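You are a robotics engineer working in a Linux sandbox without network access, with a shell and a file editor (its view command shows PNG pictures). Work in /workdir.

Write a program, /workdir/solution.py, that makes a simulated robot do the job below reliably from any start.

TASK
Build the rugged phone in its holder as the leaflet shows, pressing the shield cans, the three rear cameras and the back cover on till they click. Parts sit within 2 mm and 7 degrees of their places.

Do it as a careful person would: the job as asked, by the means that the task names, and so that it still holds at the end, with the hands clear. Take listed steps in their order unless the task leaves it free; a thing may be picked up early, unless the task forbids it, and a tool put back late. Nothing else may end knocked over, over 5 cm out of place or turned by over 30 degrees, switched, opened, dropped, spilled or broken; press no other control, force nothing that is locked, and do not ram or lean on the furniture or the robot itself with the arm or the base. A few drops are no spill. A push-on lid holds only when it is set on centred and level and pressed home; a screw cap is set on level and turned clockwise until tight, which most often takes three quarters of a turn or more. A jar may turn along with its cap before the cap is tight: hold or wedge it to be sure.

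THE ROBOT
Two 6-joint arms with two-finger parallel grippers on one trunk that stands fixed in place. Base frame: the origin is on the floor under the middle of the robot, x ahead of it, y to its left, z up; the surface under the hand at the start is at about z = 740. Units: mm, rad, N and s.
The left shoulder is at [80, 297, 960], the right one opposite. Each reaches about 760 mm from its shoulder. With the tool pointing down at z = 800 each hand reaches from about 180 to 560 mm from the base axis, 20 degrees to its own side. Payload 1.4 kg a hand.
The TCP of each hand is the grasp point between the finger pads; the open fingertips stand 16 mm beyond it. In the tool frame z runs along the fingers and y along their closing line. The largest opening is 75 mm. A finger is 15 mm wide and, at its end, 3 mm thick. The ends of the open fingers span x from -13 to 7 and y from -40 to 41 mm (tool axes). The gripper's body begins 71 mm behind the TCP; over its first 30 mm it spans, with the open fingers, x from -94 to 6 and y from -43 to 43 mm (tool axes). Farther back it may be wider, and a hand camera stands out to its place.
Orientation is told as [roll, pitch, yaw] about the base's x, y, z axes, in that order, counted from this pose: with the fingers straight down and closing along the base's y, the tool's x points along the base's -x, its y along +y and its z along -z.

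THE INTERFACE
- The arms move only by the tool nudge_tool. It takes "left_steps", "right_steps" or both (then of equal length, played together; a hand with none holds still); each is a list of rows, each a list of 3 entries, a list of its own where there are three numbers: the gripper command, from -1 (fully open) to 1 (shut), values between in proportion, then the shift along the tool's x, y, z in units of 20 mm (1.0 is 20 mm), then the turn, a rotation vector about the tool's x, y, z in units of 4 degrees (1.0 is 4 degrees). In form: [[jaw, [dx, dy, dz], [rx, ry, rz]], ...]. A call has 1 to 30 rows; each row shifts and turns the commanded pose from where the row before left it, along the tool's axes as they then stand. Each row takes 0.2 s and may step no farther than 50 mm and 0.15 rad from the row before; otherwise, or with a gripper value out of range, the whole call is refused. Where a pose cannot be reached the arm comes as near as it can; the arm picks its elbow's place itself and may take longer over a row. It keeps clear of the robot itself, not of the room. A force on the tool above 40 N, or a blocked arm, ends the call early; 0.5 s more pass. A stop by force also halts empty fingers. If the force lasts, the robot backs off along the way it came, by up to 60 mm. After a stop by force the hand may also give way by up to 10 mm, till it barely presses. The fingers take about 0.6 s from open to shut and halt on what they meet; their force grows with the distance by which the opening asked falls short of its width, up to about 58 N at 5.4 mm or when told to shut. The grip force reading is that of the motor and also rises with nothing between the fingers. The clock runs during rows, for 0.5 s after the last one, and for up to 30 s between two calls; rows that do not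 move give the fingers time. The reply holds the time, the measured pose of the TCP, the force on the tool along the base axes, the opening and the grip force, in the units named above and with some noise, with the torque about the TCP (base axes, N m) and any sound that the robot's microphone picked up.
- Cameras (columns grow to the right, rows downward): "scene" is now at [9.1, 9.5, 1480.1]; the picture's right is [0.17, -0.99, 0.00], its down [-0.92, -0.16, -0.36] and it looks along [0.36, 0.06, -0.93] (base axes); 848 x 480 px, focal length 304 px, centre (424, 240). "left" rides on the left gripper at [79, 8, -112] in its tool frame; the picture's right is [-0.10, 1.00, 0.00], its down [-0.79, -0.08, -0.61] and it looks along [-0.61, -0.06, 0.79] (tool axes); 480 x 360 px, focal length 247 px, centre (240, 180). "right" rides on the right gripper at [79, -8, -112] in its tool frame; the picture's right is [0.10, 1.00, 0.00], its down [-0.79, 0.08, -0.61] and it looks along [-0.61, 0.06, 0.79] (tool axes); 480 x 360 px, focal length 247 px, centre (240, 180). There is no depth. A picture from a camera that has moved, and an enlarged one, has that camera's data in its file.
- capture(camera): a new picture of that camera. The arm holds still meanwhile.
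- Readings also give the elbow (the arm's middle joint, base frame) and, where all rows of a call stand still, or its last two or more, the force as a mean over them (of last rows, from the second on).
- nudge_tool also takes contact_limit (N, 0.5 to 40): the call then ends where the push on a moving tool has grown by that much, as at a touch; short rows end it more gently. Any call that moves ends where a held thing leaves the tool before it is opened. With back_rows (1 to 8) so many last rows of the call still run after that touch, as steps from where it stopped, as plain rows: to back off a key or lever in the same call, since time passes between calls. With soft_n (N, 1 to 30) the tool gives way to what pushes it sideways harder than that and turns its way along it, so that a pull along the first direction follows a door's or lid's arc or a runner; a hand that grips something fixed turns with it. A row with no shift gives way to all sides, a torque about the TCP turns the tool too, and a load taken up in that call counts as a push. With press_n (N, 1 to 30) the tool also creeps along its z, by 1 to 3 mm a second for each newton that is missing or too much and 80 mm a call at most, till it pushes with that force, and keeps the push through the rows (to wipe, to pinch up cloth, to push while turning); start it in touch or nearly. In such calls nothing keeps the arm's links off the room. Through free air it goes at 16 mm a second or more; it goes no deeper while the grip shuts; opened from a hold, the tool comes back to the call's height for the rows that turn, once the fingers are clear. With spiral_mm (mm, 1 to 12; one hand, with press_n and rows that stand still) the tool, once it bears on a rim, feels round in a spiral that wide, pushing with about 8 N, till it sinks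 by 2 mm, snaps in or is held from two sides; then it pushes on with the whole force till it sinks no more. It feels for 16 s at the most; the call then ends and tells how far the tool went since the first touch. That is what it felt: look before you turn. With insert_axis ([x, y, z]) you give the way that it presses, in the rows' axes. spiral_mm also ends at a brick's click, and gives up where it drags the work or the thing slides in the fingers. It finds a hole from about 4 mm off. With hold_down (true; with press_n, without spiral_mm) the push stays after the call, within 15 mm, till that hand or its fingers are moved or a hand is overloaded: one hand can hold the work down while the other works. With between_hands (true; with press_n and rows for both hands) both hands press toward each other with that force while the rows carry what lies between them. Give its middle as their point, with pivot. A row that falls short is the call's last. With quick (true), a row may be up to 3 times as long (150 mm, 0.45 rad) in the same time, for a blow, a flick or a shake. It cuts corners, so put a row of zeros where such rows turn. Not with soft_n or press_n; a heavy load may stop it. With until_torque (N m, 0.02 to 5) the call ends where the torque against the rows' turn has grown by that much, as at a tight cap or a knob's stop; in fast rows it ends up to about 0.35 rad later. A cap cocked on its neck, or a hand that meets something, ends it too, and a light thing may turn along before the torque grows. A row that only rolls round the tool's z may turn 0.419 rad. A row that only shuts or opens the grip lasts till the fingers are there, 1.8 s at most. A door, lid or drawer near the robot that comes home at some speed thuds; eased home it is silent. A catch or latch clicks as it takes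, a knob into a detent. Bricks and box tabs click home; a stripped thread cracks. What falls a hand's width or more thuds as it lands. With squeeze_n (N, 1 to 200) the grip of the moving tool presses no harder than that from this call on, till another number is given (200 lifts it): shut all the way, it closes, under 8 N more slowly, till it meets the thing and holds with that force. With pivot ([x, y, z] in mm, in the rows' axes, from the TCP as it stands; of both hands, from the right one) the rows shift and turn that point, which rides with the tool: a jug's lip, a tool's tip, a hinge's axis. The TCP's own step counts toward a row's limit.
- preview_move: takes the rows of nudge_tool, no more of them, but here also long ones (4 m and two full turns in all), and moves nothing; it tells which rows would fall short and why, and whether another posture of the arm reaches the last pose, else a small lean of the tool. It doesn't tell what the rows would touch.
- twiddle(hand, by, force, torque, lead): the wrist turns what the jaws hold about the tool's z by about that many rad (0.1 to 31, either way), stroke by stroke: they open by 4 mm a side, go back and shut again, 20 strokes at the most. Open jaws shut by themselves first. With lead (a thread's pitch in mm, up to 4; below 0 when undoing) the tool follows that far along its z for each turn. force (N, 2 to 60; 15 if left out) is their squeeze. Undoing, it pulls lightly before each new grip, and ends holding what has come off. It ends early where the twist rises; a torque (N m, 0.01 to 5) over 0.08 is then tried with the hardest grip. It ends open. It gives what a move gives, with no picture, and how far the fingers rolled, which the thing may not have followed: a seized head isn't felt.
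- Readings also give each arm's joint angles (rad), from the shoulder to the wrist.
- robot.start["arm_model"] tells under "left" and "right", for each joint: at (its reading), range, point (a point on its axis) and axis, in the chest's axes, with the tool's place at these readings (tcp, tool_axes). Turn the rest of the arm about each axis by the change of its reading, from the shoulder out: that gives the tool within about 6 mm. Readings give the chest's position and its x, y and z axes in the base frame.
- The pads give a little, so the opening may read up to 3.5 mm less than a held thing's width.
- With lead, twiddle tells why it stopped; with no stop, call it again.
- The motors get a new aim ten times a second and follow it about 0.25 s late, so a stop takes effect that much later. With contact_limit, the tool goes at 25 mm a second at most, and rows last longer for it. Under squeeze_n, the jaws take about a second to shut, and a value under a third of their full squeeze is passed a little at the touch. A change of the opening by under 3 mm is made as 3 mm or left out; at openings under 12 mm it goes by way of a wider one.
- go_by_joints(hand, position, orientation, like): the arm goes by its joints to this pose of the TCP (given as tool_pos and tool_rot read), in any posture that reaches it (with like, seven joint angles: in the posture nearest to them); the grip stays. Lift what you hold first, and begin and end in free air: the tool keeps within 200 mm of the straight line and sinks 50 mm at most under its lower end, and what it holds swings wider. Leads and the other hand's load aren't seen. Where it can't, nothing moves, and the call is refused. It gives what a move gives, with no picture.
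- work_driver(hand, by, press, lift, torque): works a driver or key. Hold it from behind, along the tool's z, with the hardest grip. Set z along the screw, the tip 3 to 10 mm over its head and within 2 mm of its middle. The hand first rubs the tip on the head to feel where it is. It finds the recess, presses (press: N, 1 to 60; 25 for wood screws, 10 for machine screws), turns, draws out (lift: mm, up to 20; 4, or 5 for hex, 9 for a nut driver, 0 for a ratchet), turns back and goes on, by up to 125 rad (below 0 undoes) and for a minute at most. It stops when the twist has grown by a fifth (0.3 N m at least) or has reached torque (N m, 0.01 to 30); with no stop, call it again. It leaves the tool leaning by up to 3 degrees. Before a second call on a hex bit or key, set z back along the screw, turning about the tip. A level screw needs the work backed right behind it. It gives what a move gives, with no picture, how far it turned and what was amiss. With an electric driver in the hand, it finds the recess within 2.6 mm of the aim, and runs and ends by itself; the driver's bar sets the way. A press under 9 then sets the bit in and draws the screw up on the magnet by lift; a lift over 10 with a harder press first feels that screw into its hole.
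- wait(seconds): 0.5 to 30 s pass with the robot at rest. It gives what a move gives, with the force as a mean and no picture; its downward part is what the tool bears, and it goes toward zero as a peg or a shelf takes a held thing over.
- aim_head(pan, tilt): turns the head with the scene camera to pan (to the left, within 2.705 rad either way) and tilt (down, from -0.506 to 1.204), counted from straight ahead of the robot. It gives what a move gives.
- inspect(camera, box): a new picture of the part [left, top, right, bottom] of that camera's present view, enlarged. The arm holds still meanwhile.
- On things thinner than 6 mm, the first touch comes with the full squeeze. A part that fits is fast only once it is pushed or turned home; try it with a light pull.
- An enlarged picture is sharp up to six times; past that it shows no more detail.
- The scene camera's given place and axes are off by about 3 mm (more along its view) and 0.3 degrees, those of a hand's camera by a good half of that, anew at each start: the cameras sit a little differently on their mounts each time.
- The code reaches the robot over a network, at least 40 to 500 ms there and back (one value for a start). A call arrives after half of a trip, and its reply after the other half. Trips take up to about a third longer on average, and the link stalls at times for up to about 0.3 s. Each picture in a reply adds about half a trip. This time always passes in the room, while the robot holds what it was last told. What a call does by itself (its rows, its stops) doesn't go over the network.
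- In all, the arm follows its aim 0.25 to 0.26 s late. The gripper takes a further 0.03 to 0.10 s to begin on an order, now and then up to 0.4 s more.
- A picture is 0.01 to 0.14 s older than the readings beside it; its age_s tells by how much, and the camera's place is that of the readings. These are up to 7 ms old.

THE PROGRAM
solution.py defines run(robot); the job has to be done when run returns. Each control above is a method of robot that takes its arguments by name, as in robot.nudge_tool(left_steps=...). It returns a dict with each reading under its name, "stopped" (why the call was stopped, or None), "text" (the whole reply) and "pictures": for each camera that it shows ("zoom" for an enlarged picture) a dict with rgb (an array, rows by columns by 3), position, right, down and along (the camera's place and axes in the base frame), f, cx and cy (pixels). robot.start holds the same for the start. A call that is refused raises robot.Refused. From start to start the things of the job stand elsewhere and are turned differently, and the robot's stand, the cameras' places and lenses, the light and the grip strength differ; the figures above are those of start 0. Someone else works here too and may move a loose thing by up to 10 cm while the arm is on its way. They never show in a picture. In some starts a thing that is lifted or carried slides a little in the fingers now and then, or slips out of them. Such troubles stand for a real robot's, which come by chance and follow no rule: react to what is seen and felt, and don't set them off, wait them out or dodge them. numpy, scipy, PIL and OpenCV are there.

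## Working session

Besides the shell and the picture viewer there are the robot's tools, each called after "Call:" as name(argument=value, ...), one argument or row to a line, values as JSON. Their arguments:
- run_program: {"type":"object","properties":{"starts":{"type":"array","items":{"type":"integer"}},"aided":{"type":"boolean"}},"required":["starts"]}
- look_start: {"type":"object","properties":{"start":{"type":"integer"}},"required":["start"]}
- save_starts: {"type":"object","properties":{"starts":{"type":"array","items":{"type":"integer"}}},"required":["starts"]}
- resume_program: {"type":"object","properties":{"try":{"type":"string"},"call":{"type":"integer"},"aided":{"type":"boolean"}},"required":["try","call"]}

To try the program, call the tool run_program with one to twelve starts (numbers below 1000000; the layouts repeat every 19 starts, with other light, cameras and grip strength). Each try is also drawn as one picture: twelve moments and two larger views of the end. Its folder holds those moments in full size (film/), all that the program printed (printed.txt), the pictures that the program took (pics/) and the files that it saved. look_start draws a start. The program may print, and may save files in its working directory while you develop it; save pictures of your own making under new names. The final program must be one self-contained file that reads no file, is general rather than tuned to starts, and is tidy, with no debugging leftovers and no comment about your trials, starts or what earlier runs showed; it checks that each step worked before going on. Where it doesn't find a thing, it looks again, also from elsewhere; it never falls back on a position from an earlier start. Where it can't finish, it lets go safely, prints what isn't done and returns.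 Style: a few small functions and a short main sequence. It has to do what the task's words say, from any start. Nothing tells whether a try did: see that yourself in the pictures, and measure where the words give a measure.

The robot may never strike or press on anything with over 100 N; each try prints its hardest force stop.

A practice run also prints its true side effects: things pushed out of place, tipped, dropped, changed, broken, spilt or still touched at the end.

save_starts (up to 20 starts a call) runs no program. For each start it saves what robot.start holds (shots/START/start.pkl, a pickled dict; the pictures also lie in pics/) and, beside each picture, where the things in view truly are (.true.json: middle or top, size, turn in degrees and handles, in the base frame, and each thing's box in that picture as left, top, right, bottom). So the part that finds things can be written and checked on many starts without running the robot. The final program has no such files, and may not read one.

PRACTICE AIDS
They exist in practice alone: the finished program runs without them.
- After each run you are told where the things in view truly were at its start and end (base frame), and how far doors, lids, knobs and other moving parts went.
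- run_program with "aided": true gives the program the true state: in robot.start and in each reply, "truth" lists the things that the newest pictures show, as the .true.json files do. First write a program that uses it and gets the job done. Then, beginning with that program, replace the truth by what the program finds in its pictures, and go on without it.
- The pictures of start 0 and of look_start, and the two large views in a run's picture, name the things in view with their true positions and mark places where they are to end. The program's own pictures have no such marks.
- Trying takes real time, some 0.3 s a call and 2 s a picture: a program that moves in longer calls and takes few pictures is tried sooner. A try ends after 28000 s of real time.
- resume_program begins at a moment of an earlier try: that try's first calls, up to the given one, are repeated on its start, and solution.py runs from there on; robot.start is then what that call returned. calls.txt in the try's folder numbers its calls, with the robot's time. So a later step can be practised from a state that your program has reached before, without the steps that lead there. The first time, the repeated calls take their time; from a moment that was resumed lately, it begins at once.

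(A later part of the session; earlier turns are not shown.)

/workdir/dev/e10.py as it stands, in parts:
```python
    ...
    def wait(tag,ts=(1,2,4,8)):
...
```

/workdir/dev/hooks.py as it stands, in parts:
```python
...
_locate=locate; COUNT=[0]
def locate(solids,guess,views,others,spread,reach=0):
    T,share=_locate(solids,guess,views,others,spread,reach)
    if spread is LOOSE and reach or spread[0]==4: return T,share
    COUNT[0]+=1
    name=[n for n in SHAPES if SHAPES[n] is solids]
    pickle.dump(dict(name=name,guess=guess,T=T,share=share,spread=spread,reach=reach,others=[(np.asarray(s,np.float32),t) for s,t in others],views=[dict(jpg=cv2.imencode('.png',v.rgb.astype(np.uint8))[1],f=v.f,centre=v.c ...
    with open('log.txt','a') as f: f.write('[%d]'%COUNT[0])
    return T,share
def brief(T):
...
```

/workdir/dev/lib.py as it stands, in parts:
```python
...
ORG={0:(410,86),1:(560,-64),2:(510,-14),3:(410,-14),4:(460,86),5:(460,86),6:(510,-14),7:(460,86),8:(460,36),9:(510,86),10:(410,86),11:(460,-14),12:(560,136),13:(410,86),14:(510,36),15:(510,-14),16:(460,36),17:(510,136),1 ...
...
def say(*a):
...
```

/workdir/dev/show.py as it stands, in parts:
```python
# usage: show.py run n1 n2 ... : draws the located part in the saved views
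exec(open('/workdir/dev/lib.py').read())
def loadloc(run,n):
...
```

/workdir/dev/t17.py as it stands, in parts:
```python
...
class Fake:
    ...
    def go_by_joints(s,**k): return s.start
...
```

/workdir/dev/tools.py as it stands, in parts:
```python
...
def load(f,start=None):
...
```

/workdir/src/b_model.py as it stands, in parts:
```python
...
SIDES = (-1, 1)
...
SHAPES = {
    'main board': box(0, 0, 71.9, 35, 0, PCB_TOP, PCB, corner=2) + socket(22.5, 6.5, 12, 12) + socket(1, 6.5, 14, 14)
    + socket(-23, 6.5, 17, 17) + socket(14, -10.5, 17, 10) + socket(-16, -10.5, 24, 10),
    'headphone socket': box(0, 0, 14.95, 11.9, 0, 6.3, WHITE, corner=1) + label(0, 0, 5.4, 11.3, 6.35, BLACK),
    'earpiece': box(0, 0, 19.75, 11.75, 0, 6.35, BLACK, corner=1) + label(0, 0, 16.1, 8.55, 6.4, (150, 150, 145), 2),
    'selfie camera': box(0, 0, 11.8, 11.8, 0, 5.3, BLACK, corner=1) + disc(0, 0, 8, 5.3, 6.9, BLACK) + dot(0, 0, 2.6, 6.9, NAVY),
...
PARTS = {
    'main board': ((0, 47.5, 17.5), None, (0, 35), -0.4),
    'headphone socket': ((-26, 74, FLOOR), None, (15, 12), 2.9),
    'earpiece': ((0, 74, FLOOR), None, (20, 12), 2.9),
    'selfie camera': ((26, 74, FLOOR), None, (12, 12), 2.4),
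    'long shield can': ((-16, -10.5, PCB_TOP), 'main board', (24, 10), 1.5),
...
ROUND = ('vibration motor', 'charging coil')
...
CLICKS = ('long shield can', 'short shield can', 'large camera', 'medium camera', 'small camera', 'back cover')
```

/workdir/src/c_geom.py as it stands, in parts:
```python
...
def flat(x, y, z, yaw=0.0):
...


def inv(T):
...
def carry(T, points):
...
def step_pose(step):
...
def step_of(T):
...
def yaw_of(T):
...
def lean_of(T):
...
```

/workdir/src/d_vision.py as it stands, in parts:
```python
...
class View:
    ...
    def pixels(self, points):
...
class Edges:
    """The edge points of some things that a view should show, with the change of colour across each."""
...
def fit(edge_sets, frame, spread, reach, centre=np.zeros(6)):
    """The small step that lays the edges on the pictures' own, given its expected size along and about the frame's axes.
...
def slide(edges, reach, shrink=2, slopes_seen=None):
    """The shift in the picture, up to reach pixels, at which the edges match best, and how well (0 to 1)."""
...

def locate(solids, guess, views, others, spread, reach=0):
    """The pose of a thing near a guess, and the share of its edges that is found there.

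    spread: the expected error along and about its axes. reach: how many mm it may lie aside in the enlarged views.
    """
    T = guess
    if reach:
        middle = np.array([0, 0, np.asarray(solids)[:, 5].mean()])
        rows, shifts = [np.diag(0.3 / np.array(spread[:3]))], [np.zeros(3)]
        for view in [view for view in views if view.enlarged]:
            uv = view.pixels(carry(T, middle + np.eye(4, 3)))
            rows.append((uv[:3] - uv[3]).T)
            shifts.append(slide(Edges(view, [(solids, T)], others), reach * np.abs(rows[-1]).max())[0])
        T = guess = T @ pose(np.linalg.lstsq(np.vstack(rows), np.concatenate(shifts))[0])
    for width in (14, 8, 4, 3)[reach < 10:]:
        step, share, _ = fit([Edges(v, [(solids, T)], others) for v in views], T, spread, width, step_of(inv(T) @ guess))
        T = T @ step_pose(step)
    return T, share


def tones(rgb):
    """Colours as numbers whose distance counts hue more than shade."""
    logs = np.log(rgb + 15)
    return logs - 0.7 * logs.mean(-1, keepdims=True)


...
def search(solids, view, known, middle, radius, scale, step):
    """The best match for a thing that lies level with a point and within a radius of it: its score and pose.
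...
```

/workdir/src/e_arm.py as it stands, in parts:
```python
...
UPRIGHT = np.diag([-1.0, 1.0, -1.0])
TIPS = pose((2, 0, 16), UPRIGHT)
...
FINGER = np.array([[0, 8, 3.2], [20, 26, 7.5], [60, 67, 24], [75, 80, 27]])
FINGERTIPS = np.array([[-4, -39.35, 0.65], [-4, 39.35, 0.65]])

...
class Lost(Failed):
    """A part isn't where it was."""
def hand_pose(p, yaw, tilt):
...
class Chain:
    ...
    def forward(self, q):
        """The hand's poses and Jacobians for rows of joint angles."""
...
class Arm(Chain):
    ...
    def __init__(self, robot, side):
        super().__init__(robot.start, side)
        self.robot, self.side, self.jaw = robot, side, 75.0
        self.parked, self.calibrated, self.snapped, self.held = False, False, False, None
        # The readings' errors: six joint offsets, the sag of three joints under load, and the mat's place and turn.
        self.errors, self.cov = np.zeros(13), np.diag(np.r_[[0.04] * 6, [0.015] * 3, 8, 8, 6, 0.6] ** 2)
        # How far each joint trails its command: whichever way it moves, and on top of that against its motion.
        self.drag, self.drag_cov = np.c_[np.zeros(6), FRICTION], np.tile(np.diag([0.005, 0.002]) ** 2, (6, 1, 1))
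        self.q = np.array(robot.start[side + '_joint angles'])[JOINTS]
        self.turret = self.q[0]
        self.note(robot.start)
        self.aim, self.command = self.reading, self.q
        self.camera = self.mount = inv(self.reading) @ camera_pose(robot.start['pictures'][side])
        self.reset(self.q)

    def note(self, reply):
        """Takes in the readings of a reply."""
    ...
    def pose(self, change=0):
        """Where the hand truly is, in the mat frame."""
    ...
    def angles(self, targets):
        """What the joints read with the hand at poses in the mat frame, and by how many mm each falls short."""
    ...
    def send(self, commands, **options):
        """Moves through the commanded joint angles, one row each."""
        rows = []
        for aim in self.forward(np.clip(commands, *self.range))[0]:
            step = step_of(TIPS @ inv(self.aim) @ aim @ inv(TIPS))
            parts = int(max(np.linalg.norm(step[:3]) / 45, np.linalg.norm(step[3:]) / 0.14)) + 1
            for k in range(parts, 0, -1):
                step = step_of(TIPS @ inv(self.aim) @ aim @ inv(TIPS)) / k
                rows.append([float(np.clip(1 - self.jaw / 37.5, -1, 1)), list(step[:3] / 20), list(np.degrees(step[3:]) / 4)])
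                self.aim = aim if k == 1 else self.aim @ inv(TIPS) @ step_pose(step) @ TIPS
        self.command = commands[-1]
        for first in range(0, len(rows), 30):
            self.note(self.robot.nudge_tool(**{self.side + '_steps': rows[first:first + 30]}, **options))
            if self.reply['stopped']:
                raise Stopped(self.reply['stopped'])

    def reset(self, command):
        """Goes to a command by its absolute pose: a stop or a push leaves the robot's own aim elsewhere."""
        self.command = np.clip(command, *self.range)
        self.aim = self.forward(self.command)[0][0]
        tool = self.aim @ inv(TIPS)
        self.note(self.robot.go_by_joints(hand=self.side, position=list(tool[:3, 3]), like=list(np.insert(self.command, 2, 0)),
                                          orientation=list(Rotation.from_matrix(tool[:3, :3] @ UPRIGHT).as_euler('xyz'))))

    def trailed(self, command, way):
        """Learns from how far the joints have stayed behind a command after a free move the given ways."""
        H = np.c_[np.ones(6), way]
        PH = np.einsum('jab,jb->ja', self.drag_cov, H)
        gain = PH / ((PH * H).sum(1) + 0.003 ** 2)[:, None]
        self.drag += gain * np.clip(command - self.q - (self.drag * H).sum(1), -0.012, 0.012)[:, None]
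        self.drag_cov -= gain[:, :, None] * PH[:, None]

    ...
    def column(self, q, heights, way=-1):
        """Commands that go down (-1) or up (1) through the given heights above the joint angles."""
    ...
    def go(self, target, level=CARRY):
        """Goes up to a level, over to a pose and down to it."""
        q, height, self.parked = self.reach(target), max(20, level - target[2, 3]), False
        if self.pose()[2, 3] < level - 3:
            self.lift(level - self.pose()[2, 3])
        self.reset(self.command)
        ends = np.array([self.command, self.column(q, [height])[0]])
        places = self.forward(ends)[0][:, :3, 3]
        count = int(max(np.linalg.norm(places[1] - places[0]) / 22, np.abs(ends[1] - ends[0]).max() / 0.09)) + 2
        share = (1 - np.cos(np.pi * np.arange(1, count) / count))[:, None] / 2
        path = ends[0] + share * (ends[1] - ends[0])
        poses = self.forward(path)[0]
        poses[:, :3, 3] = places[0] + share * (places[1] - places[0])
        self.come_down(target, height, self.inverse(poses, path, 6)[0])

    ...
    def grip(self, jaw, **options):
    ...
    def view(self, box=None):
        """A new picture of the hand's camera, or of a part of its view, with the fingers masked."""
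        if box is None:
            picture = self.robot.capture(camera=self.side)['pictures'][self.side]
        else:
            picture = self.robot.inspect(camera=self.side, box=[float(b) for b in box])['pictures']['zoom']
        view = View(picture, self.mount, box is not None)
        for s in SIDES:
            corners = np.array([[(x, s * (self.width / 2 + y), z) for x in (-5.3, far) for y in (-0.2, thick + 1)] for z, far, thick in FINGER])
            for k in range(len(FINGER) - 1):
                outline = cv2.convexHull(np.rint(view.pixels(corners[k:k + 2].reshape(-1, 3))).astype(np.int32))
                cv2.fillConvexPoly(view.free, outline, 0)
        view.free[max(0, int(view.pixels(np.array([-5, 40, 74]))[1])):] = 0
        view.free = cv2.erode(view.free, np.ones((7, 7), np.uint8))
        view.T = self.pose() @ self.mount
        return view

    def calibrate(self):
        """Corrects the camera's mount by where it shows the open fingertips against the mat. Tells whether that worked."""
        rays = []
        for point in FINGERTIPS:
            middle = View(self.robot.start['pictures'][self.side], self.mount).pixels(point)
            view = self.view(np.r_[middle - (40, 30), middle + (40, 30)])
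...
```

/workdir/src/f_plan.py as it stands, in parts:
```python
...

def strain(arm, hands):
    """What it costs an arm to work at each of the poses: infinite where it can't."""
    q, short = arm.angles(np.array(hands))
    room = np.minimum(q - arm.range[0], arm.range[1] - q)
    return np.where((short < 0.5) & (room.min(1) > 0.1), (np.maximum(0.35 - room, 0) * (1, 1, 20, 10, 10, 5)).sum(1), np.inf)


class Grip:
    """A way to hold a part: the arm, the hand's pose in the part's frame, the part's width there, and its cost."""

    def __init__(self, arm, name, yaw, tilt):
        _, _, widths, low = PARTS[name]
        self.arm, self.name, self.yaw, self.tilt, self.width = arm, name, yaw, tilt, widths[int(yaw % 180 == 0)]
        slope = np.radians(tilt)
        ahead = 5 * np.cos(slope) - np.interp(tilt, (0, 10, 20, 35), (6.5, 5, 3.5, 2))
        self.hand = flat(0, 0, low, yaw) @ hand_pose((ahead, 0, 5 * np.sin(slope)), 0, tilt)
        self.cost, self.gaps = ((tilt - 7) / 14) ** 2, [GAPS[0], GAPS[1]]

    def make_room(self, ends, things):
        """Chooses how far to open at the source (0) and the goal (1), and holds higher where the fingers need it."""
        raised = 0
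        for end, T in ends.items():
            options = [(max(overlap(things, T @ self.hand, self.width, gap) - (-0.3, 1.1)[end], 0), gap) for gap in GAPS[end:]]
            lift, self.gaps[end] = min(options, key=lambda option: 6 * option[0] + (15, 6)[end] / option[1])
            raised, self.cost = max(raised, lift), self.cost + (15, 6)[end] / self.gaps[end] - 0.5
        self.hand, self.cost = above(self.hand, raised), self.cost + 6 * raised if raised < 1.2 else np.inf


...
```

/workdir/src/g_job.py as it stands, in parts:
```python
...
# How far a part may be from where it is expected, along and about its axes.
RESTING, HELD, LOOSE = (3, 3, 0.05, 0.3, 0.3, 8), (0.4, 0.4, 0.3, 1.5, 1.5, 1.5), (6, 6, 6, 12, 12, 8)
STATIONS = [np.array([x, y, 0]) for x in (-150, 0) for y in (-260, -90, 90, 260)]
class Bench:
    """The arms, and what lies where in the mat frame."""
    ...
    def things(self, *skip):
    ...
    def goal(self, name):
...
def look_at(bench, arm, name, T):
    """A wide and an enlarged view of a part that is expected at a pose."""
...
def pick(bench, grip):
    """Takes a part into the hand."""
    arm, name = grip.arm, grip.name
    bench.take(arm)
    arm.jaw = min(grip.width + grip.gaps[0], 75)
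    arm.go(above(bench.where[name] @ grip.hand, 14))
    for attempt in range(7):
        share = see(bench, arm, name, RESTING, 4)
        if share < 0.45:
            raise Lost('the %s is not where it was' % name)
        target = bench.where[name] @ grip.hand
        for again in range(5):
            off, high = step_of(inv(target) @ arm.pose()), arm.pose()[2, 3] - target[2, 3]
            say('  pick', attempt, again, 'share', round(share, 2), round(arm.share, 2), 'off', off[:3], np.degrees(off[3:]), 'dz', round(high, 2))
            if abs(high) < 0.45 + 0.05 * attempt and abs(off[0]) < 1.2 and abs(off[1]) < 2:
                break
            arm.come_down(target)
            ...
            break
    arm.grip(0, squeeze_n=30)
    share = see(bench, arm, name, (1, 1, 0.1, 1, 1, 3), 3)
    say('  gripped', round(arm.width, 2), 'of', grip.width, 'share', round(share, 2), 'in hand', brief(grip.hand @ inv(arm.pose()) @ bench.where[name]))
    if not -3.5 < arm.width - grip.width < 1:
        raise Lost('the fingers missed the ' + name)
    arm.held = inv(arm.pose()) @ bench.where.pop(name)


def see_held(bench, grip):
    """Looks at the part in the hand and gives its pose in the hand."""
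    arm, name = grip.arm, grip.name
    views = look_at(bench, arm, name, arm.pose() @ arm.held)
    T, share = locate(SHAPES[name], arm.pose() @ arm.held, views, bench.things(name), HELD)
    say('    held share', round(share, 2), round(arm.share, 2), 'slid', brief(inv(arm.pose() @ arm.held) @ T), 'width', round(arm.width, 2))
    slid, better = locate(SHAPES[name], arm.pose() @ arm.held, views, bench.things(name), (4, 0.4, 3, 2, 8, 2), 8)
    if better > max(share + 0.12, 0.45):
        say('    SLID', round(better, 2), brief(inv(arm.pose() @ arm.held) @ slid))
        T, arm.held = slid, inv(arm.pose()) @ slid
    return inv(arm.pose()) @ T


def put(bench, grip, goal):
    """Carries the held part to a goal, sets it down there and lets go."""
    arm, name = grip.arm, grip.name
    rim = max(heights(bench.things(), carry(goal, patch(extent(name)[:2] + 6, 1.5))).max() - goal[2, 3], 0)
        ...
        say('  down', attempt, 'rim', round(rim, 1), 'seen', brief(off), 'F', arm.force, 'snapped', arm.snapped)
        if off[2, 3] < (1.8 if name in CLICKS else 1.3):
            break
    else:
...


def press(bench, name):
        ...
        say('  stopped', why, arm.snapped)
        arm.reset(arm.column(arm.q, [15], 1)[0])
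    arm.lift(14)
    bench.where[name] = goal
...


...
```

```bash
cd /workdir && cat > dev/t27.py <<'EOF'
exec(open('/workdir/dev/lib.py').read())
import re
out=pickle.load(open(glob.glob('runs/030*/prev.pkl')[0],'rb'))
im=np.full((520,1300,3),255,np.uint8)
for H,cam,q,t in out:
    ok='every' in t; c=(0,160,0) if ok else (0,0,255)
    r=np.hypot(cam[0]-80,cam[1]-297)
    cv2.circle(im,(int((cam[0])*3),int((1120-cam[2])*1.5)),3,c,-1)
    cv2.circle(im,(650+int(r*2.5),int((1120-cam[2])*1.5)),3,c,-1)
for z in range(800,1101,50):
    cv2.putText(im,str(z),(0,int((1120-z)*1.5)),0,.4,(0,0,0)); cv2.line(im,(30,int((1120-z)*1.5)),(1300,int((1120-z)*1.5)),(220,220,220))
for x in range(0,201,20):
    cv2.putText(im,str(x),(x*3,515),0,.4,(0,0,0)); cv2.putText(im,str(x),(650+int(x*2.5),515),0,.4,(0,0,0))
cv2.imwrite('v/a.png',im)
for H,cam,q,t in out:
    if 'every' not in t and cam[2]>900 and np.hypot(cam[0]-80,cam[1]-297)>75: print(H[:3,3],round(yaw_of(H)),round(lean_of(H)),cam,q,re.search(r'short by [\d.]+',t).group(0))
EOF
python3 dev/t27.py
```

```text
[182.33 275.84 800.  ] -73 5 [165.18 361.23 920.95] [ 0.39 -0.33  2.78  0.64  1.5  -0.89] short by 33.0
[192.7  314.23 870.  ] -61 30 [137.25 431.77 942.96] [-0.5  -0.57  2.61  1.1   1.05 -1.57] short by 6.0
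[171.57 270.31 870.  ] 78 10 [143.06 177.31 982.93] [ 0.14 -0.62  2.6   1.15  1.74  1.5 ] short by 20.0
[187.23 364.65 870.  ] -92 5 [198.43 451.02 990.95] [-0.27 -0.53  2.57  1.12  1.49 -1.88] short by 5.0
[170.88 284.15 870.  ] 52 20 [ 93.39 198.69 964.38] [ 0.3  -0.73  2.65  1.1   1.9   1.19] short by 20.0
[171.76 330.11 870.  ] 91 5 [165.73 243.22 990.95] [-0.49 -0.57  2.59  1.08  1.65  1.1 ] short by 15.0
[178.39 248.48 800.  ] 66 10 [131.46 163.28 912.93] [ 0.31 -0.38  2.8   0.71  1.74  1.45] short by 37.0
```

View /workdir/v/a.png

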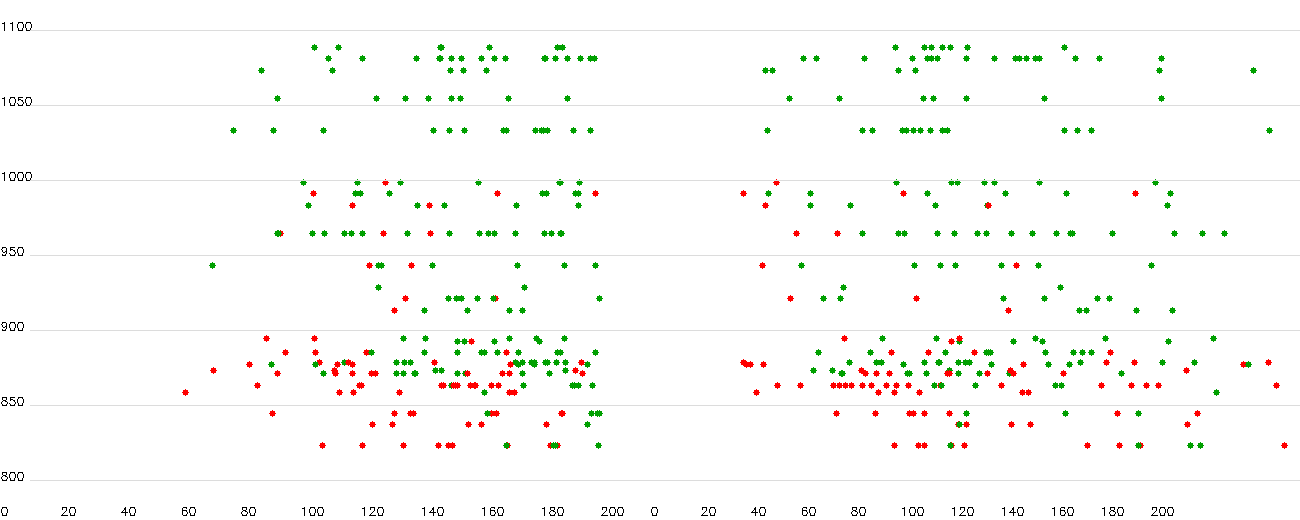

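```bash
cd /workdir && cat > dev/t27.py <<'EOF'
exec(open('/workdir/dev/lib.py').read())
import re
out=pickle.load(open(glob.glob('runs/030*/prev.pkl')[0],'rb'))
body=np.array([(x,y,z) for x in (-10,90) for y in (-45,45) for z in (87,120)]+[(-10,y,60) for y in(-60,60)])
def plate(p): return np.hypot(np.maximum(p[...,0]-163,0),np.maximum(p[...,2]-856,0))
rows=[]
for H,cam,q,t in out:
    rows.append(('every' in t,plate(cam),np.hypot(cam[0]-80,cam[1]-297) if cam[2]<1010 else 200,plate(carry(H,body)).min(),np.hypot(H[0,3]-80,H[1,3]-297),q[2],H[2,3]))
R=np.array(rows); ok=R[:,0]>0
for a,b,c,d in [(15,60,15,115),(20,60,20,120),(20,70,20,120),(15,60,25,125),(18,62,10,128),(12,60,20,128)]:
    pr=(R[:,1]>a)&(R[:,2]>b)&(R[:,3]>c)&(R[:,4]>d); print(a,b,c,d,'missed',(pr&~ok).sum(),'lost',(~pr&ok).sum())
print(R[pr&~ok]); print(R[~pr&ok])
EOF
python3 dev/t27.py
```

```text
15 60 15 115 missed 5 lost 24
20 60 20 120 missed 4 lost 32
20 70 20 120 missed 4 lost 37
15 60 25 125 missed 5 lost 40
18 62 10 128 missed 4 lost 34
12 60 20 128 missed 4 lost 28
[[  0.    22.85 109.72  61.4  226.83   2.79 750.  ]
 [  0.    19.02 144.46  66.02 264.74   2.67 764.  ]
 [  0.    20.55 196.21  56.52 247.92   2.56 750.  ]
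 [  0.   108.38  74.9   88.03 185.09   2.51 870.  ]]
[[  1.   224.95 200.   162.9  122.93   2.16 960.  ]
 [  1.   134.95  47.21  72.9  111.33   2.53 870.  ]
 [  1.    22.05  92.56   0.   128.02   2.72 750.  ]
 [  1.   134.95  64.38  72.91 124.17   2.49 870.  ]
 [  1.    30.64 119.93   0.64 169.59   2.81 800.  ]
 [  1.   127.26 134.89  71.35 111.99   2.57 870.  ]
 [  1.   111.04 152.89  66.96 123.31   2.54 870.  ]
 [  1.    28.95 136.21  17.85 221.74   2.38 764.  ]
 [  1.     2.38 226.76  42.34 245.44   2.47 764.  ]
 [  1.    45.87 134.48   3.35 148.46   2.69 764.  ]
 [  1.    64.97 157.65   9.72 243.85   2.24 800.  ]
 [  1.   216.93 200.   161.35 124.14   2.19 960.  ]
 [  1.   216.93 200.   161.35 108.15   2.22 960.  ]
 [  1.   108.38 162.72  66.96 124.95   2.57 870.  ]
 [  1.     5.89 195.53   4.   179.27   2.72 750.  ]
 [  1.   126.93  80.27  71.35 102.47   2.59 870.  ]
 [  1.    14.95 110.5    9.22 145.97   2.73 750.  ]
 [  1.     6.93 164.72  26.14 183.54   2.64 750.  ]
 [  1.    20.93 167.99   0.   185.22   2.64 764.  ]
 [  1.    72.05  77.27  16.09 132.7    2.6  800.  ]
 [  1.     0.   195.52  47.4  235.76   2.55 750.  ]
 [  1.    26.71 115.88   0.   182.57   2.5  750.  ]
 [  1.    56.93 171.94   4.56 170.13   2.61 800.  ]
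 [  1.    22.05  79.89  16.7  129.19   2.68 750.  ]
 [  1.    20.93 159.31   2.75 218.69   2.49 764.  ]
 [  1.   176.96 200.   150.96 122.76   2.32 960.  ]
 [  1.    28.95 135.43  19.62 190.28   2.53 764.  ]
 [  1.   232.05 200.   164.   118.64   2.17 960.  ]]
```

```bash
cd /workdir && python3 - <<'EOF'
p='/workdir/src/d_vision.py'; s=open(p).read()
old=s[s.index('def locate('):s.index('def tones')]
new='''def locate(solids, guess, views, others, spread, reach=0, axes=np.eye(4)):
    """The pose of a thing near a guess, and the share of its edges that is found there.

    spread: the expected error along and about the axes, which are fixed to the thing.
    reach: how many mm it may lie aside in the enlarged views.
    """
    frame = guess @ axes
    if reach:
        middle = carry(inv(axes), (0, 0, np.asarray(solids)[:, 5].mean()))
        rows, shifts = [np.diag(0.3 / np.array(spread[:3]))], [np.zeros(3)]
        for view in [view for view in views if view.enlarged]:
            uv = view.pixels(carry(frame, middle + np.eye(4, 3)))
            rows.append((uv[:3] - uv[3]).T)
            shifts.append(slide(Edges(view, [(solids, guess)], others), reach * np.abs(rows[-1]).max())[0])
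        frame = frame @ pose(np.linalg.lstsq(np.vstack(rows), np.concatenate(shifts))[0])
    start = frame
    for width in (14, 8, 4, 3)[reach < 7:]:
        edge_sets = [Edges(view, [(solids, frame @ inv(axes))], others) for view in views]
        step, share, _ = fit(edge_sets, frame, spread, width, step_of(inv(frame) @ start))
        frame = frame @ step_pose(step)
    return frame @ inv(axes), share


'''
s=s.replace(old,new); open(p,'w').write(s)

p='/workdir/src/e_arm.py'; s=open(p).read()
s=s.replace('''FINGERTIPS =''','''# The front edge of the plate that the arms stand on, in the base frame.
PLATE = np.array([163, 0, 856])
FINGERTIPS =''')
s=s.replace('''            if self.reply['stopped']:
                raise''','''            if self.reply['stopped']:
                self.aim, self.command = self.reading, self.q
                raise''')
old=s[s.index('    def reset('):s.index('    def trailed')]
new='''    def reset(self):
        """Sets the robot's own aim to the command anew: the two drift apart over many moves."""
        command = np.clip(self.command, *self.range)
        aim = self.forward(command)[0][0]
        tool = aim @ inv(TIPS)
        with suppress(self.robot.Refused):
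            self.note(self.robot.go_by_joints(hand=self.side, position=list(tool[:3, 3]), like=list(np.insert(command, 2, 0)),
                                              orientation=list(Rotation.from_matrix(tool[:3, :3] @ UPRIGHT).as_euler('xyz'))))
            self.aim = aim

'''
s=s.replace(old,new).replace("        self.reset(self.q)\n","        self.reset()\n").replace("self.reset(self.command)","self.reset()")
s=s.replace('''        view.free = cv2.erode(view.free, np.ones((7, 7), np.uint8))
        view.T = self.pose() @ self.mount
''','''        view.T = self.pose() @ self.mount
        eye = flat(*self.errors[9:]) @ view.T
        if eye[2, 3] > PLATE[2]:
            normal = np.cross(PLATE + (8, 0, 0) - eye[:3, 3], (0, 1, 0)) @ eye[:3, :3]
            v, u = np.indices(view.free.shape)
            view.free[normal[0] * (u - view.centre[0]) + normal[1] * (v - view.centre[1]) + normal[2] * view.f < 0] = 0
        view.free = cv2.erode(view.free, np.ones((7, 7), np.uint8))
''')
s=s.replace("with the fingers masked.","with the fingers and the robot's plate masked.")
open(p,'w').write(s)

p='/workdir/src/f_plan.py'; s=open(p).read()
old=s[s.index('def strain('):s.index('class Grip')]
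new='''def clearance(arm, hands):
    """How many mm the hand and its camera stay from the robot's plate and shoulders at each of the poses."""
    points = (flat(*arm.errors[9:]) @ hands @ np.c_[HULL, np.ones(len(HULL))].T)[:, :3].mT
    plate = np.linalg.norm(np.maximum(points[:, 1:] - PLATE, 0)[..., ::2], axis=2)
    shoulder = np.linalg.norm(np.abs(points[:, :2, :2]) - np.abs(arm.points[0, :2]), axis=2) - (100, 45)
    return np.c_[plate, shoulder].min(1)


def strain(arm, hands):
    """What it costs an arm to work at each of the poses: infinite where it can't."""
    (q, short), clear = arm.angles(np.array(hands)), clearance(arm, np.array(hands))
    room = np.minimum(q - arm.range[0], arm.range[1] - q)
    cost = (np.maximum(0.35 - room, 0) * (1, 1, 20, 10, 10, 5)).sum(1) + 0.15 * np.maximum(35 - clear, 0)
    return np.where((short < 0.5) & (room.min(1) > 0.1) & (clear > 14), cost, np.inf)


'''
s=s.replace(old,new)
s=s.replace("SPOTS =","# The fingertips, the camera, and the corners of the gripper's body.\nHULL = np.array([(0, 0, 0), (-77, 0, 128)] + [(x, 30 * s, 100) for x in (5, 78) for s in SIDES])\nSPOTS =")
s=s.replace('''        self.hand = flat(0, 0, low, yaw) @ hand_pose(''','''        self.axes = flat(0, 0, low, yaw)
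        self.hand = self.axes @ hand_pose(''')
s=s.replace('''"""A way to hold a part: the arm, the hand's pose in the part's frame, the part's width there, and its cost."""''','''"""A way to hold a part: the arm, the hand's pose and its level axes in the part's frame, the part's width there, and the cost."""''')
open(p,'w').write(s)

p='/workdir/src/g_job.py'; s=open(p).read()
s=s.replace("RESTING, HELD, LOOSE = (3, 3, 0.05, 0.3, 0.3, 8), (0.4, 0.4, 0.3, 1.5, 1.5, 1.5), (6, 6, 6, 12, 12, 8)",
"RESTING, LOOSE = (3, 3, 0.05, 0.3, 0.3, 8), (6, 6, 6, 12, 12, 8)\nHELD, SLID = (0.4, 0.15, 0.2, 0.7, 1.5, 1), (4, 0.15, 3, 0.7, 8, 1)")
old=s[s.index("    arm.grip(0, squeeze_n=30)"):s.index('def put(')]
new='''    arm.grip(0, squeeze_n=30)
    off = step_of(inv(grip.axes) @ grip.hand @ inv(arm.pose()) @ bench.where[name] @ grip.axes)
    say('  gripped', round(arm.width, 2), 'of', grip.width, 'in hand', off[:3], np.degrees(off[3:]))
    if not -3.5 < arm.width - grip.width < 1:
        raise Lost('the fingers missed the ' + name)
    # The fingers have centred the part between them, and squared it unless it is round.
    arm.held = inv(grip.hand) @ grip.axes @ step_pose(off * (1, 0, 1, 1, 1, name in ROUND)) @ inv(grip.axes)
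    del bench.where[name]


def see_held(bench, grip):
    """Looks at the part in the hand and gives its pose in the hand."""
    arm, name = grip.arm, grip.name
    views = look_at(bench, arm, name, arm.pose() @ arm.held)
    T, share = locate(SHAPES[name], arm.pose() @ arm.held, views, bench.things(), HELD, 0, grip.axes)
    slid, better = locate(SHAPES[name], arm.pose() @ arm.held, views, bench.things(), SLID, 8, grip.axes)
    say('    held share', round(share, 2), round(arm.share, 2), brief(inv(arm.pose() @ arm.held @ grip.axes) @ T @ grip.axes), 'free', round(better, 2), brief(inv(arm.pose() @ arm.held @ grip.axes) @ slid @ grip.axes), 'width', round(arm.width, 2))
    if better > max(share + 0.12, 0.45):
        say('    SLID', round(share, 2), round(better, 2), brief(inv(arm.pose() @ arm.held @ grip.axes) @ slid @ grip.axes))
        T, arm.held = slid, inv(arm.pose()) @ slid
    return inv(arm.pose()) @ T


'''
s=s.replace(old,new)
s=s.replace("if off[2, 3] < (1.8 if name in CLICKS else 1.3):","if off[2, 3] < (1.9 if name in CLICKS else 1.5) and (np.abs(off[:2, 3]).max() < 1.4 or goal[2, 3] < 1):")
s=s.replace("        arm.reset(arm.column(arm.q, [15], 1)[0])\n","")
open(p,'w').write(s)
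p='/workdir/dev/hooks.py'; s=open(p).read()
s=s.replace("def locate(solids,guess,views,others,spread,reach=0):\n    T,share=_locate(solids,guess,views,others,spread,reach)","def locate(solids,guess,views,others,spread,reach=0,axes=np.eye(4)):\n    T,share=_locate(solids,guess,views,others,spread,reach,axes)")
s=s.replace("reach=reach,","reach=reach,axes=axes,")
s+='''def resumed(robot,start,upto,extra={}):
    """A bench at a later moment: the parts before upto lie in the phone."""
    first=pickle.load(open('/workdir/shots/%d/start.pkl'%(start%19),'rb'))
    now=dict(robot.start); now['arm_model']=first['arm_model']; pics={}
    for side in ('left','right'):
        pics[side]=robot.capture(camera=side)['pictures'][side]
    now['pictures']=pics
    now.update({k:v for k,v in robot.wait(seconds=0.5).items() if k!='pictures'}); robot.start=now
    bench=Bench(robot)
    for arm in bench.arms: arm.errors[9:12]=*ORG[start%19],748; arm.jaw=arm.width
    bench.where.pop('camera bracket')
    for name in list(PARTS)[:list(PARTS).index(upto) if upto else None]: bench.where[name]=bench.goal(name)
    bench.where.update(extra)
    return bench
'''
open(p,'w').write(s)
EOF
grep -n 'DONE charging' -B3 runs/029_start14/log.txt | cut -c1-100; awk '$2>985 && $2<1030' runs/029_start14/calls.txt | tr '\n' ';'; python3 dev/t17.py 0 3 10 13 | tr '|' '\n' | grep -E 'FAIL|camera br|back|VIA' | tr '\n' '|'
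```

```text
267-[150]    held share 0.88 0.62 slid [-0.18  0.45  0.43] [ 0.7  0.2 -0. ] width 40.6
268-  down 0 rim 3.0 seen [-0.49  0.25  0.49] [ 0.2  0.3 -0.1] F [-3.6  1.1  4.2] snapped False
269-[151]  left 0.83 [0.46 0.24 0.51] [ 0.1  0.4 -0.1]
270:DONE charging coil 1137
642 986.5 s nudge_tool;643 986.7 s capture;644 987.0 s inspect;645 988.9 s nudge_tool;646 989.8 s go_by_joints;647 994.3 s nudge_tool;648 994.5 s capture;649 995.0 s inspect;650 999.3 s nudge_tool;651 999.5 s capture;652 1000.0 s inspect;653 1001.5 s nudge_tool;654 1003.3 s nudge_tool;655 1004.9 s nudge_tool;656 1005.1 s capture;657 1005.6 s inspect;658 1007.9 s nudge_tool;659 1008.7 s go_by_joints;660 1015.5 s nudge_tool;661 1016.6 s nudge_tool;662 1017.4 s go_by_joints;663 1024.1 s nudge_tool;664 1025.4 s nudge_tool;665 1025.6 s capture;666 1026.0 s inspect;667 1029.4 s nudge_tool;668 1029.5 s capture;669 1029.9 s inspect;Traceback (most recent call last):
  File "/workdir/dev/t17.py", line 12, in <module>
    arms=fake_arms(n); where={k:flat(x,y,FOAM,yaw) for k,(x,y,_,_,yaw) in KIT.items()}
  File "/workdir/dev/t17.py", line 7, in fake_arms
    r=Fake(n); arms=[Arm(r,'left'),Arm(r,'right')]
                     ~~~^^^^^^^^^^
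  File "/workdir/src/e_arm.py", line 93, in __init__
    self.reset()
    ~~~~~~~~~~^^
  File "/workdir/src/e_arm.py", line 160, in reset
    with suppress(self.robot.Refused):
                  ^^^^^^^^^^^^^^^^^^
AttributeError: 'Fake' object has no attribute 'Refused'
```

```bash
cd /workdir && ls src dev && wc -l src/*.py && cat src/a_head.py src/b_model.py
```

```text
dev:
P.json
ba.pkl
ba.py
base.py
e1.py
e10.py
e11.py
e12.py
e13.py
e14.py
e15.py
e2.py
e3.py
e4.py
e5.py
e6.py
e7.py
e8.py
e9.py
fr10.pkl
fr3.pkl
g_old.py
groups.pkl
hooks.py
kin.py
lg.sh
lib.py
log10.pkl
log3.pkl
mk.sh
model_t.py
mont.py
pre.py
reach.py
s2.py
show.py
t1.py
t10.py
t11.py
t12.py
t13.py
t14.py
t15.py
t16.py
t17.py
t18.py
t19.py
t2.py
t20.py
t21.py
t22.py
t23.py
t24.py
t25.py
t26.py
t27.py
t3.py
t4.py
t5.py
t6.py
t7.py
t8.py
t9.py
tips.pkl
tools.py

src:
a_head.py
b_model.py
c_geom.py
d_vision.py
e_arm.py
f_plan.py
g_job.py
    6 src/a_head.py
  142 src/b_model.py
   44 src/c_geom.py
  303 src/d_vision.py
  293 src/e_arm.py
  145 src/f_plan.py
  265 src/g_job.py
 1198 total
from contextlib import suppress

import cv2
import numpy as np
from scipy.spatial.transform import Rotation


# ---------------------------------------------------------------- shapes
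# Lengths are in mm. The "mat frame" has its origin on the mat under the phone's middle, x across the phone and
# y toward its camera end. A shape is a list of upright solids, turned as the part lies in the phone.

MAT, TABLE, PINK, NAVY = (85, 145, 200), (165, 160, 150), (230, 175, 185), (40, 50, 110)
WHITE, SILVER, STEEL, GREY = (232, 228, 212), (205, 203, 200), (120, 145, 170), (135, 135, 137)
DARK, CHARCOAL, BLACK, ORANGE, BROWN = (70, 70, 70), (60, 60, 60), (50, 50, 50), (228, 128, 48), (150, 75, 30)
PCB, GREEN, RED, BLUE, GOLD = (42, 72, 145), (35, 115, 55), (235, 95, 85), (65, 100, 195), (205, 165, 75)
FOAM, FLOOR, PCB_TOP, WALL, PIN_TOP = 7.85, 15.4, 1.45, 2.5, 26.5
SIDES = (-1, 1)


def box(x, y, sx, sy, z0, z1, top, side=None, corner=0.0):
    """One solid: middle, half sizes, heights, corner radius, colour of its top and of its sides."""
    return [[x, y, sx / 2, sy / 2, z0, z1, corner, *top, *(side or np.multiply(top, 0.75))]]


def disc(x, y, d, z0, z1, top, side=None):
    return box(x, y, d, d, z0, z1, top, side, d / 2)


def label(x, y, sx, sy, z, colour, corner=0.0):
    return box(x, y, sx, sy, z - 0.3, z + 0.05, colour, colour, corner)


def dot(x, y, d, z, colour):
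    return label(x, y, d, d, z, colour, d / 2)


def join(shapes):
    return sum(shapes, [])


def fence(x, y, sx, sy, z0, z1, thick, colour, side):
    """Four walls round an opening of sx by sy."""
    return join(box(x + s * (sx + thick) / 2, y, thick, sy + 2 * thick, z0, z1, colour, side)
                + box(x, y + s * (sy + thick) / 2, sx, thick, z0, z1, colour, side) for s in SIDES)


def pocket(x, y, sx, sy, floor=ORANGE, wall=BROWN):
    return label(x, y, sx + 0.5, sy + 0.5, FLOOR, floor) + fence(x, y, sx + 0.5, sy + 0.5, FLOOR, FLOOR + 1.5, 1.1, GREY, wall) \
        + fence(x, y, sx + 2.7, sy + 2.7, FLOOR, FLOOR + WALL, 0.4, GREY, GREY)


def socket(x, y, sx, sy):
    top = PCB_TOP + WALL
    return label(x, y, sx + 0.8, sy + 0.8, PCB_TOP, BLACK) + fence(x, y, sx + 0.8, sy + 0.8, PCB_TOP, top - 1.15, 0.9, SILVER, BLACK) \
        + fence(x, y, sx + 2.6, sy + 2.6, top - 1.2, top, 0.35, SILVER, SILVER) + fence(x, y, sx + 3.3, sy + 3.3, PCB_TOP, top, 0.03, SILVER, PCB)


def lens(size, ring):
    return box(0, 0, size - 0.15, size - 0.15, 0, 5.7, SILVER, STEEL, 1) + label(0, 0, size - 1.45, size - 1.45, 6.45, BLACK) \
        + disc(0, 0, size - 2.3, 6.5, 8.35, ring) + dot(0, 0, size - 4.55, 8.35, BLACK) + dot(0, 0, size * 0.29, 8.4, NAVY)


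def can(size, columns, colour, side):
    return box(0, 0, size - 0.2, 9.8, 0, 3.7, colour, side, 1) \
        + join(dot(4 * k - 2 * columns + 2, 2 * s, 0.95, 3.95, DARK) for k in range(columns) for s in SIDES)


def window(x0, x1, x, size):
    """The strip of the bracket's plate from x0 to x1, with a square window at x."""
    return join(box((a + b) / 2, 0, b - a, 35, 3.9, 5.5, CHARCOAL) for a, b in ((x0, x - size / 2), (x + size / 2, x1))) \
        + join(box(x, (a + b) / 2, size, b - a, 3.9, 5.5, CHARCOAL) for a, b in ((-17.5, 6.5 - size / 2), (6.5 + size / 2, 17.5)))


MAT_SHAPE = box(-62.2, 0, 328.6, 698.8, -8, 0, MAT, (150, 130, 90), 5)
MAT_MIDDLE = np.array([*MAT_SHAPE[0][:2], 0])
GRID_X, GRID_Y = np.arange(-197, 84, 20.0), np.arange(-330, 331, 20.0)
HOLDER = box(0, 0, 108, 198, 0, 11.55, WHITE, (170, 175, 170), 7) + join(
    box(45.25 * a, 78.4 * b, 6.1, 30, 11.55, 14.8, WHITE) + box(26.8 * a, 90.3 * b, 30.9, 6.1, 11.55, 14.8, WHITE) for a in SIDES for b in SIDES)
FRAME = box(0, 0, 81.8, 171.9, 11.55, FLOOR, GREY, BLACK, 10) + join(
    box(38.1 * s, 0, 1.5, 151.5, FLOOR, FLOOR + WALL, GREY, DARK) + box(0, 83.1 * s, 61.5, 1.5, FLOOR, FLOOR + WALL, GREY, DARK) for s in SIDES) \
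    + pocket(26, 74, 12, 12) + pocket(0, 74, 20, 12) + pocket(-26, 74, 15, 12) + pocket(26.25, -56.5, 17.5, 15) + pocket(-21, -56.5, 28, 15) \
    + pocket(32.6, 14, 5, 20) + pocket(-32.6, -34, 5, 20) + pocket(0, -10, 54, 70, DARK, BLACK) + dot(5, -56.5, 13.5, FLOOR + 1.45, ORANGE) \
    + join(disc(x, y, 2.9, FLOOR, 25.4, GOLD, (150, 105, 30)) for x, y in ((30, 36.5), (-32.5, 36.5), (32.5, -34), (-32.5, 14), (17, -72), (-12, -72)))
ANTENNA = box(0, 0, 4.95, 20, 0, 6.15, GREEN, corner=1) + join(label(0, 4.72 * k, 3.1, 3.1, 6.2, (240, 210, 110)) for k in (-1.5, -0.5, 0.5, 1.5))
SHAPES = {
    'main board': box(0, 0, 71.9, 35, 0, PCB_TOP, PCB, corner=2) + socket(22.5, 6.5, 12, 12) + socket(1, 6.5, 14, 14)
    + socket(-23, 6.5, 17, 17) + socket(14, -10.5, 17, 10) + socket(-16, -10.5, 24, 10),
    'headphone socket': box(0, 0, 14.95, 11.9, 0, 6.3, WHITE, corner=1) + label(0, 0, 5.4, 11.3, 6.35, BLACK),
    'earpiece': box(0, 0, 19.75, 11.75, 0, 6.35, BLACK, corner=1) + label(0, 0, 16.1, 8.55, 6.4, (150, 150, 145), 2),
    'selfie camera': box(0, 0, 11.8, 11.8, 0, 5.3, BLACK, corner=1) + disc(0, 0, 8, 5.3, 6.9, BLACK) + dot(0, 0, 2.6, 6.9, NAVY),
    'long shield can': can(24, 5, SILVER, STEEL),
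    'short shield can': can(17, 3, GOLD, (115, 115, 70)),
    'large camera': lens(17, BLACK),
    'medium camera': lens(14, BLUE),
    'small camera': lens(12, (200, 55, 45)),
    'camera bracket': window(-36, -10, -23, 18.6) + window(-10, 12, 1, 15.6) + window(12, 36, 22.5, 13.6),
    'loudspeaker': box(0, 0, 27.75, 14.7, 0, 6.8, BLACK, corner=1) + label(0, 0, 22.55, 10.6, 6.85, (150, 150, 145), 2.5),
    'vibration motor': disc(0, 0, 12.9, 0, 6, (170, 170, 165), STEEL) + dot(0, 0, 9.1, 6.55, BLUE),
    'sim reader': box(0, 0, 17.25, 14.65, 0, 5.8, SILVER, STEEL, 1) + label(0, 0, 14.75, 6.05, 5.9, (85, 80, 65)),
    'charge port board': box(0, 0, 46, 14, 0, PCB_TOP, PCB, corner=1) + box(0.1, -3.3, 8.6, 7.6, PCB_TOP, 4.35, (185, 180, 172), GREY, 1),
    'port guard': box(0, 0, 50, 14.1, 3.9, 5.45, WHITE, corner=1.5) + join(box(21.7 * s, 0, 1.5, 11.7, 0, 3.9, WHITE) for s in SIDES)
    + dot(17, 2.1, 3.9, 5.45, GREY) + dot(-12, 2.1, 3.9, 5.45, GREY),
    'far antenna strip': ANTENNA,
    'near antenna strip': ANTENNA,
    'battery': box(0, 0, 53.9, 70.1, 0, 7, (215, 212, 212), (160, 170, 185), 2) + label(0, 30.45, 52.3, 7.65, 7, RED)
    + box(0, 36.6, 12, 3.8, 0.8, 4.3, (205, 125, 50)),
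    'charging coil': box(0, 0, 72, 56, 0, 1.4, DARK, corner=2.5) + disc(0, 0, 41.6, 1.4, 4.4, (190, 120, 70), (110, 60, 30)) + dot(0, 0, 16.6, 4.4, DARK),
    'back cover': box(0, 0, 82, 172, 0, 14.5, (225, 115, 60), (160, 70, 30), 9) + box(0, 54.2, 68.4, 24, 14.5, 15.6, BLACK, corner=4)
    + box(0, -3, 25.5, 70, 14.5, 23.5, BLACK, corner=4),
}
# The kit's foam blocks: middle, size, and the turn in degrees of the part that belongs on each.
KIT = {
    'main board': (3, 160, 49.8, 21.8, 0), 'headphone socket': (43, 322, 12, 9, 0), 'earpiece': (43, 225, 9, 17, 90),
    'selfie camera': (43, 275, 9, 9, 0), 'long shield can': (-27, 225, 21, 7, 0), 'short shield can': (-27, 275, 7, 14, 90),
    'large camera': (-97, 225, 14, 14, 0), 'medium camera': (-97, 275, 11, 11, 0), 'small camera': (-97, 322, 9, 9, 0),
    'camera bracket': (-132, 160, 69.9, 30, 0), 'loudspeaker': (43, -255, 25, 12, 0), 'vibration motor': (43, -315, 10, 10, 0),
    'sim reader': (-22, -255, 12, 14.5, 90), 'charge port board': (-127, -255, 35.9, 9.9, 0), 'port guard': (-127, -315, 45.9, 10.8, 0),
    'far antenna strip': (-12, -315, 4.9, 17, 0), 'near antenna strip': (-57, -315, 4.9, 17, 0),
    'battery': (13, -170, 39.9, 54, 0), 'charging coil': (-122, -170, 53.9, 40, 0),
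}
BOARD = MAT_SHAPE + HOLDER + join(box(x, y, sx, sy, 0, FOAM, PINK, (185, 140, 160)) for x, y, sx, sy, _ in KIT.values())
# The parts in the leaflet's order: the place in the phone, the part that it is measured from, the width to grip
# across x and across y (0: not that way), and how far above its underside the fingers end.
PARTS = {
    'main board': ((0, 47.5, 17.5), None, (0, 35), -0.4),
    'headphone socket': ((-26, 74, FLOOR), None, (15, 12), 2.9),
    'earpiece': ((0, 74, FLOOR), None, (20, 12), 2.9),
    'selfie camera': ((26, 74, FLOOR), None, (12, 12), 2.4),
    'long shield can': ((-16, -10.5, PCB_TOP), 'main board', (24, 10), 1.5),
    'short shield can': ((14, -10.5, PCB_TOP), 'main board', (17, 10), 1.5),
    'large camera': ((-23, 6.5, PCB_TOP), 'main board', (17, 17), 2.6),
    'medium camera': ((1, 6.5, PCB_TOP), 'main board', (14, 14), 2.6),
    'small camera': ((22.5, 6.5, PCB_TOP), 'main board', (12, 12), 2.6),
    'camera bracket': ((0, 47.5, 17.4 + PCB_TOP), None, (0, 35), 2.2),
    'loudspeaker': ((-21, -56.5, FLOOR), None, (28, 15), 3.2),
    'vibration motor': ((5, -56.5, FLOOR), None, (13, 13), 2.8),
    'sim reader': ((26.25, -56.5, FLOOR), None, (17.5, 15), 2.7),
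    'charge port board': ((0, -74.1, 17.4), None, (46, 14), -0.6),
    'port guard': ((0, -74.1, 17.4 + PCB_TOP), None, (50, 14), 2.4),
    'far antenna strip': ((32.6, 14, FLOOR), None, (5, 20), 2.9),
    'near antenna strip': ((-32.6, -34, FLOOR), None, (5, 20), 2.9),
    'battery': ((0, -10, FLOOR), None, (54, 0), 2.8),
    'charging coil': ((0, -10, FLOOR + 7), None, (41.6, 41.6), 1.9),
    'back cover': ((0, 0, FLOOR), None, (25.5, 0), 16),
}
ROUND = ('vibration motor', 'charging coil')
ON_PINS = ('main board', 'camera bracket', 'charge port board', 'port guard', 'charging coil')
CLICKS = ('long shield can', 'short shield can', 'large camera', 'medium camera', 'small camera', 'back cover')
```

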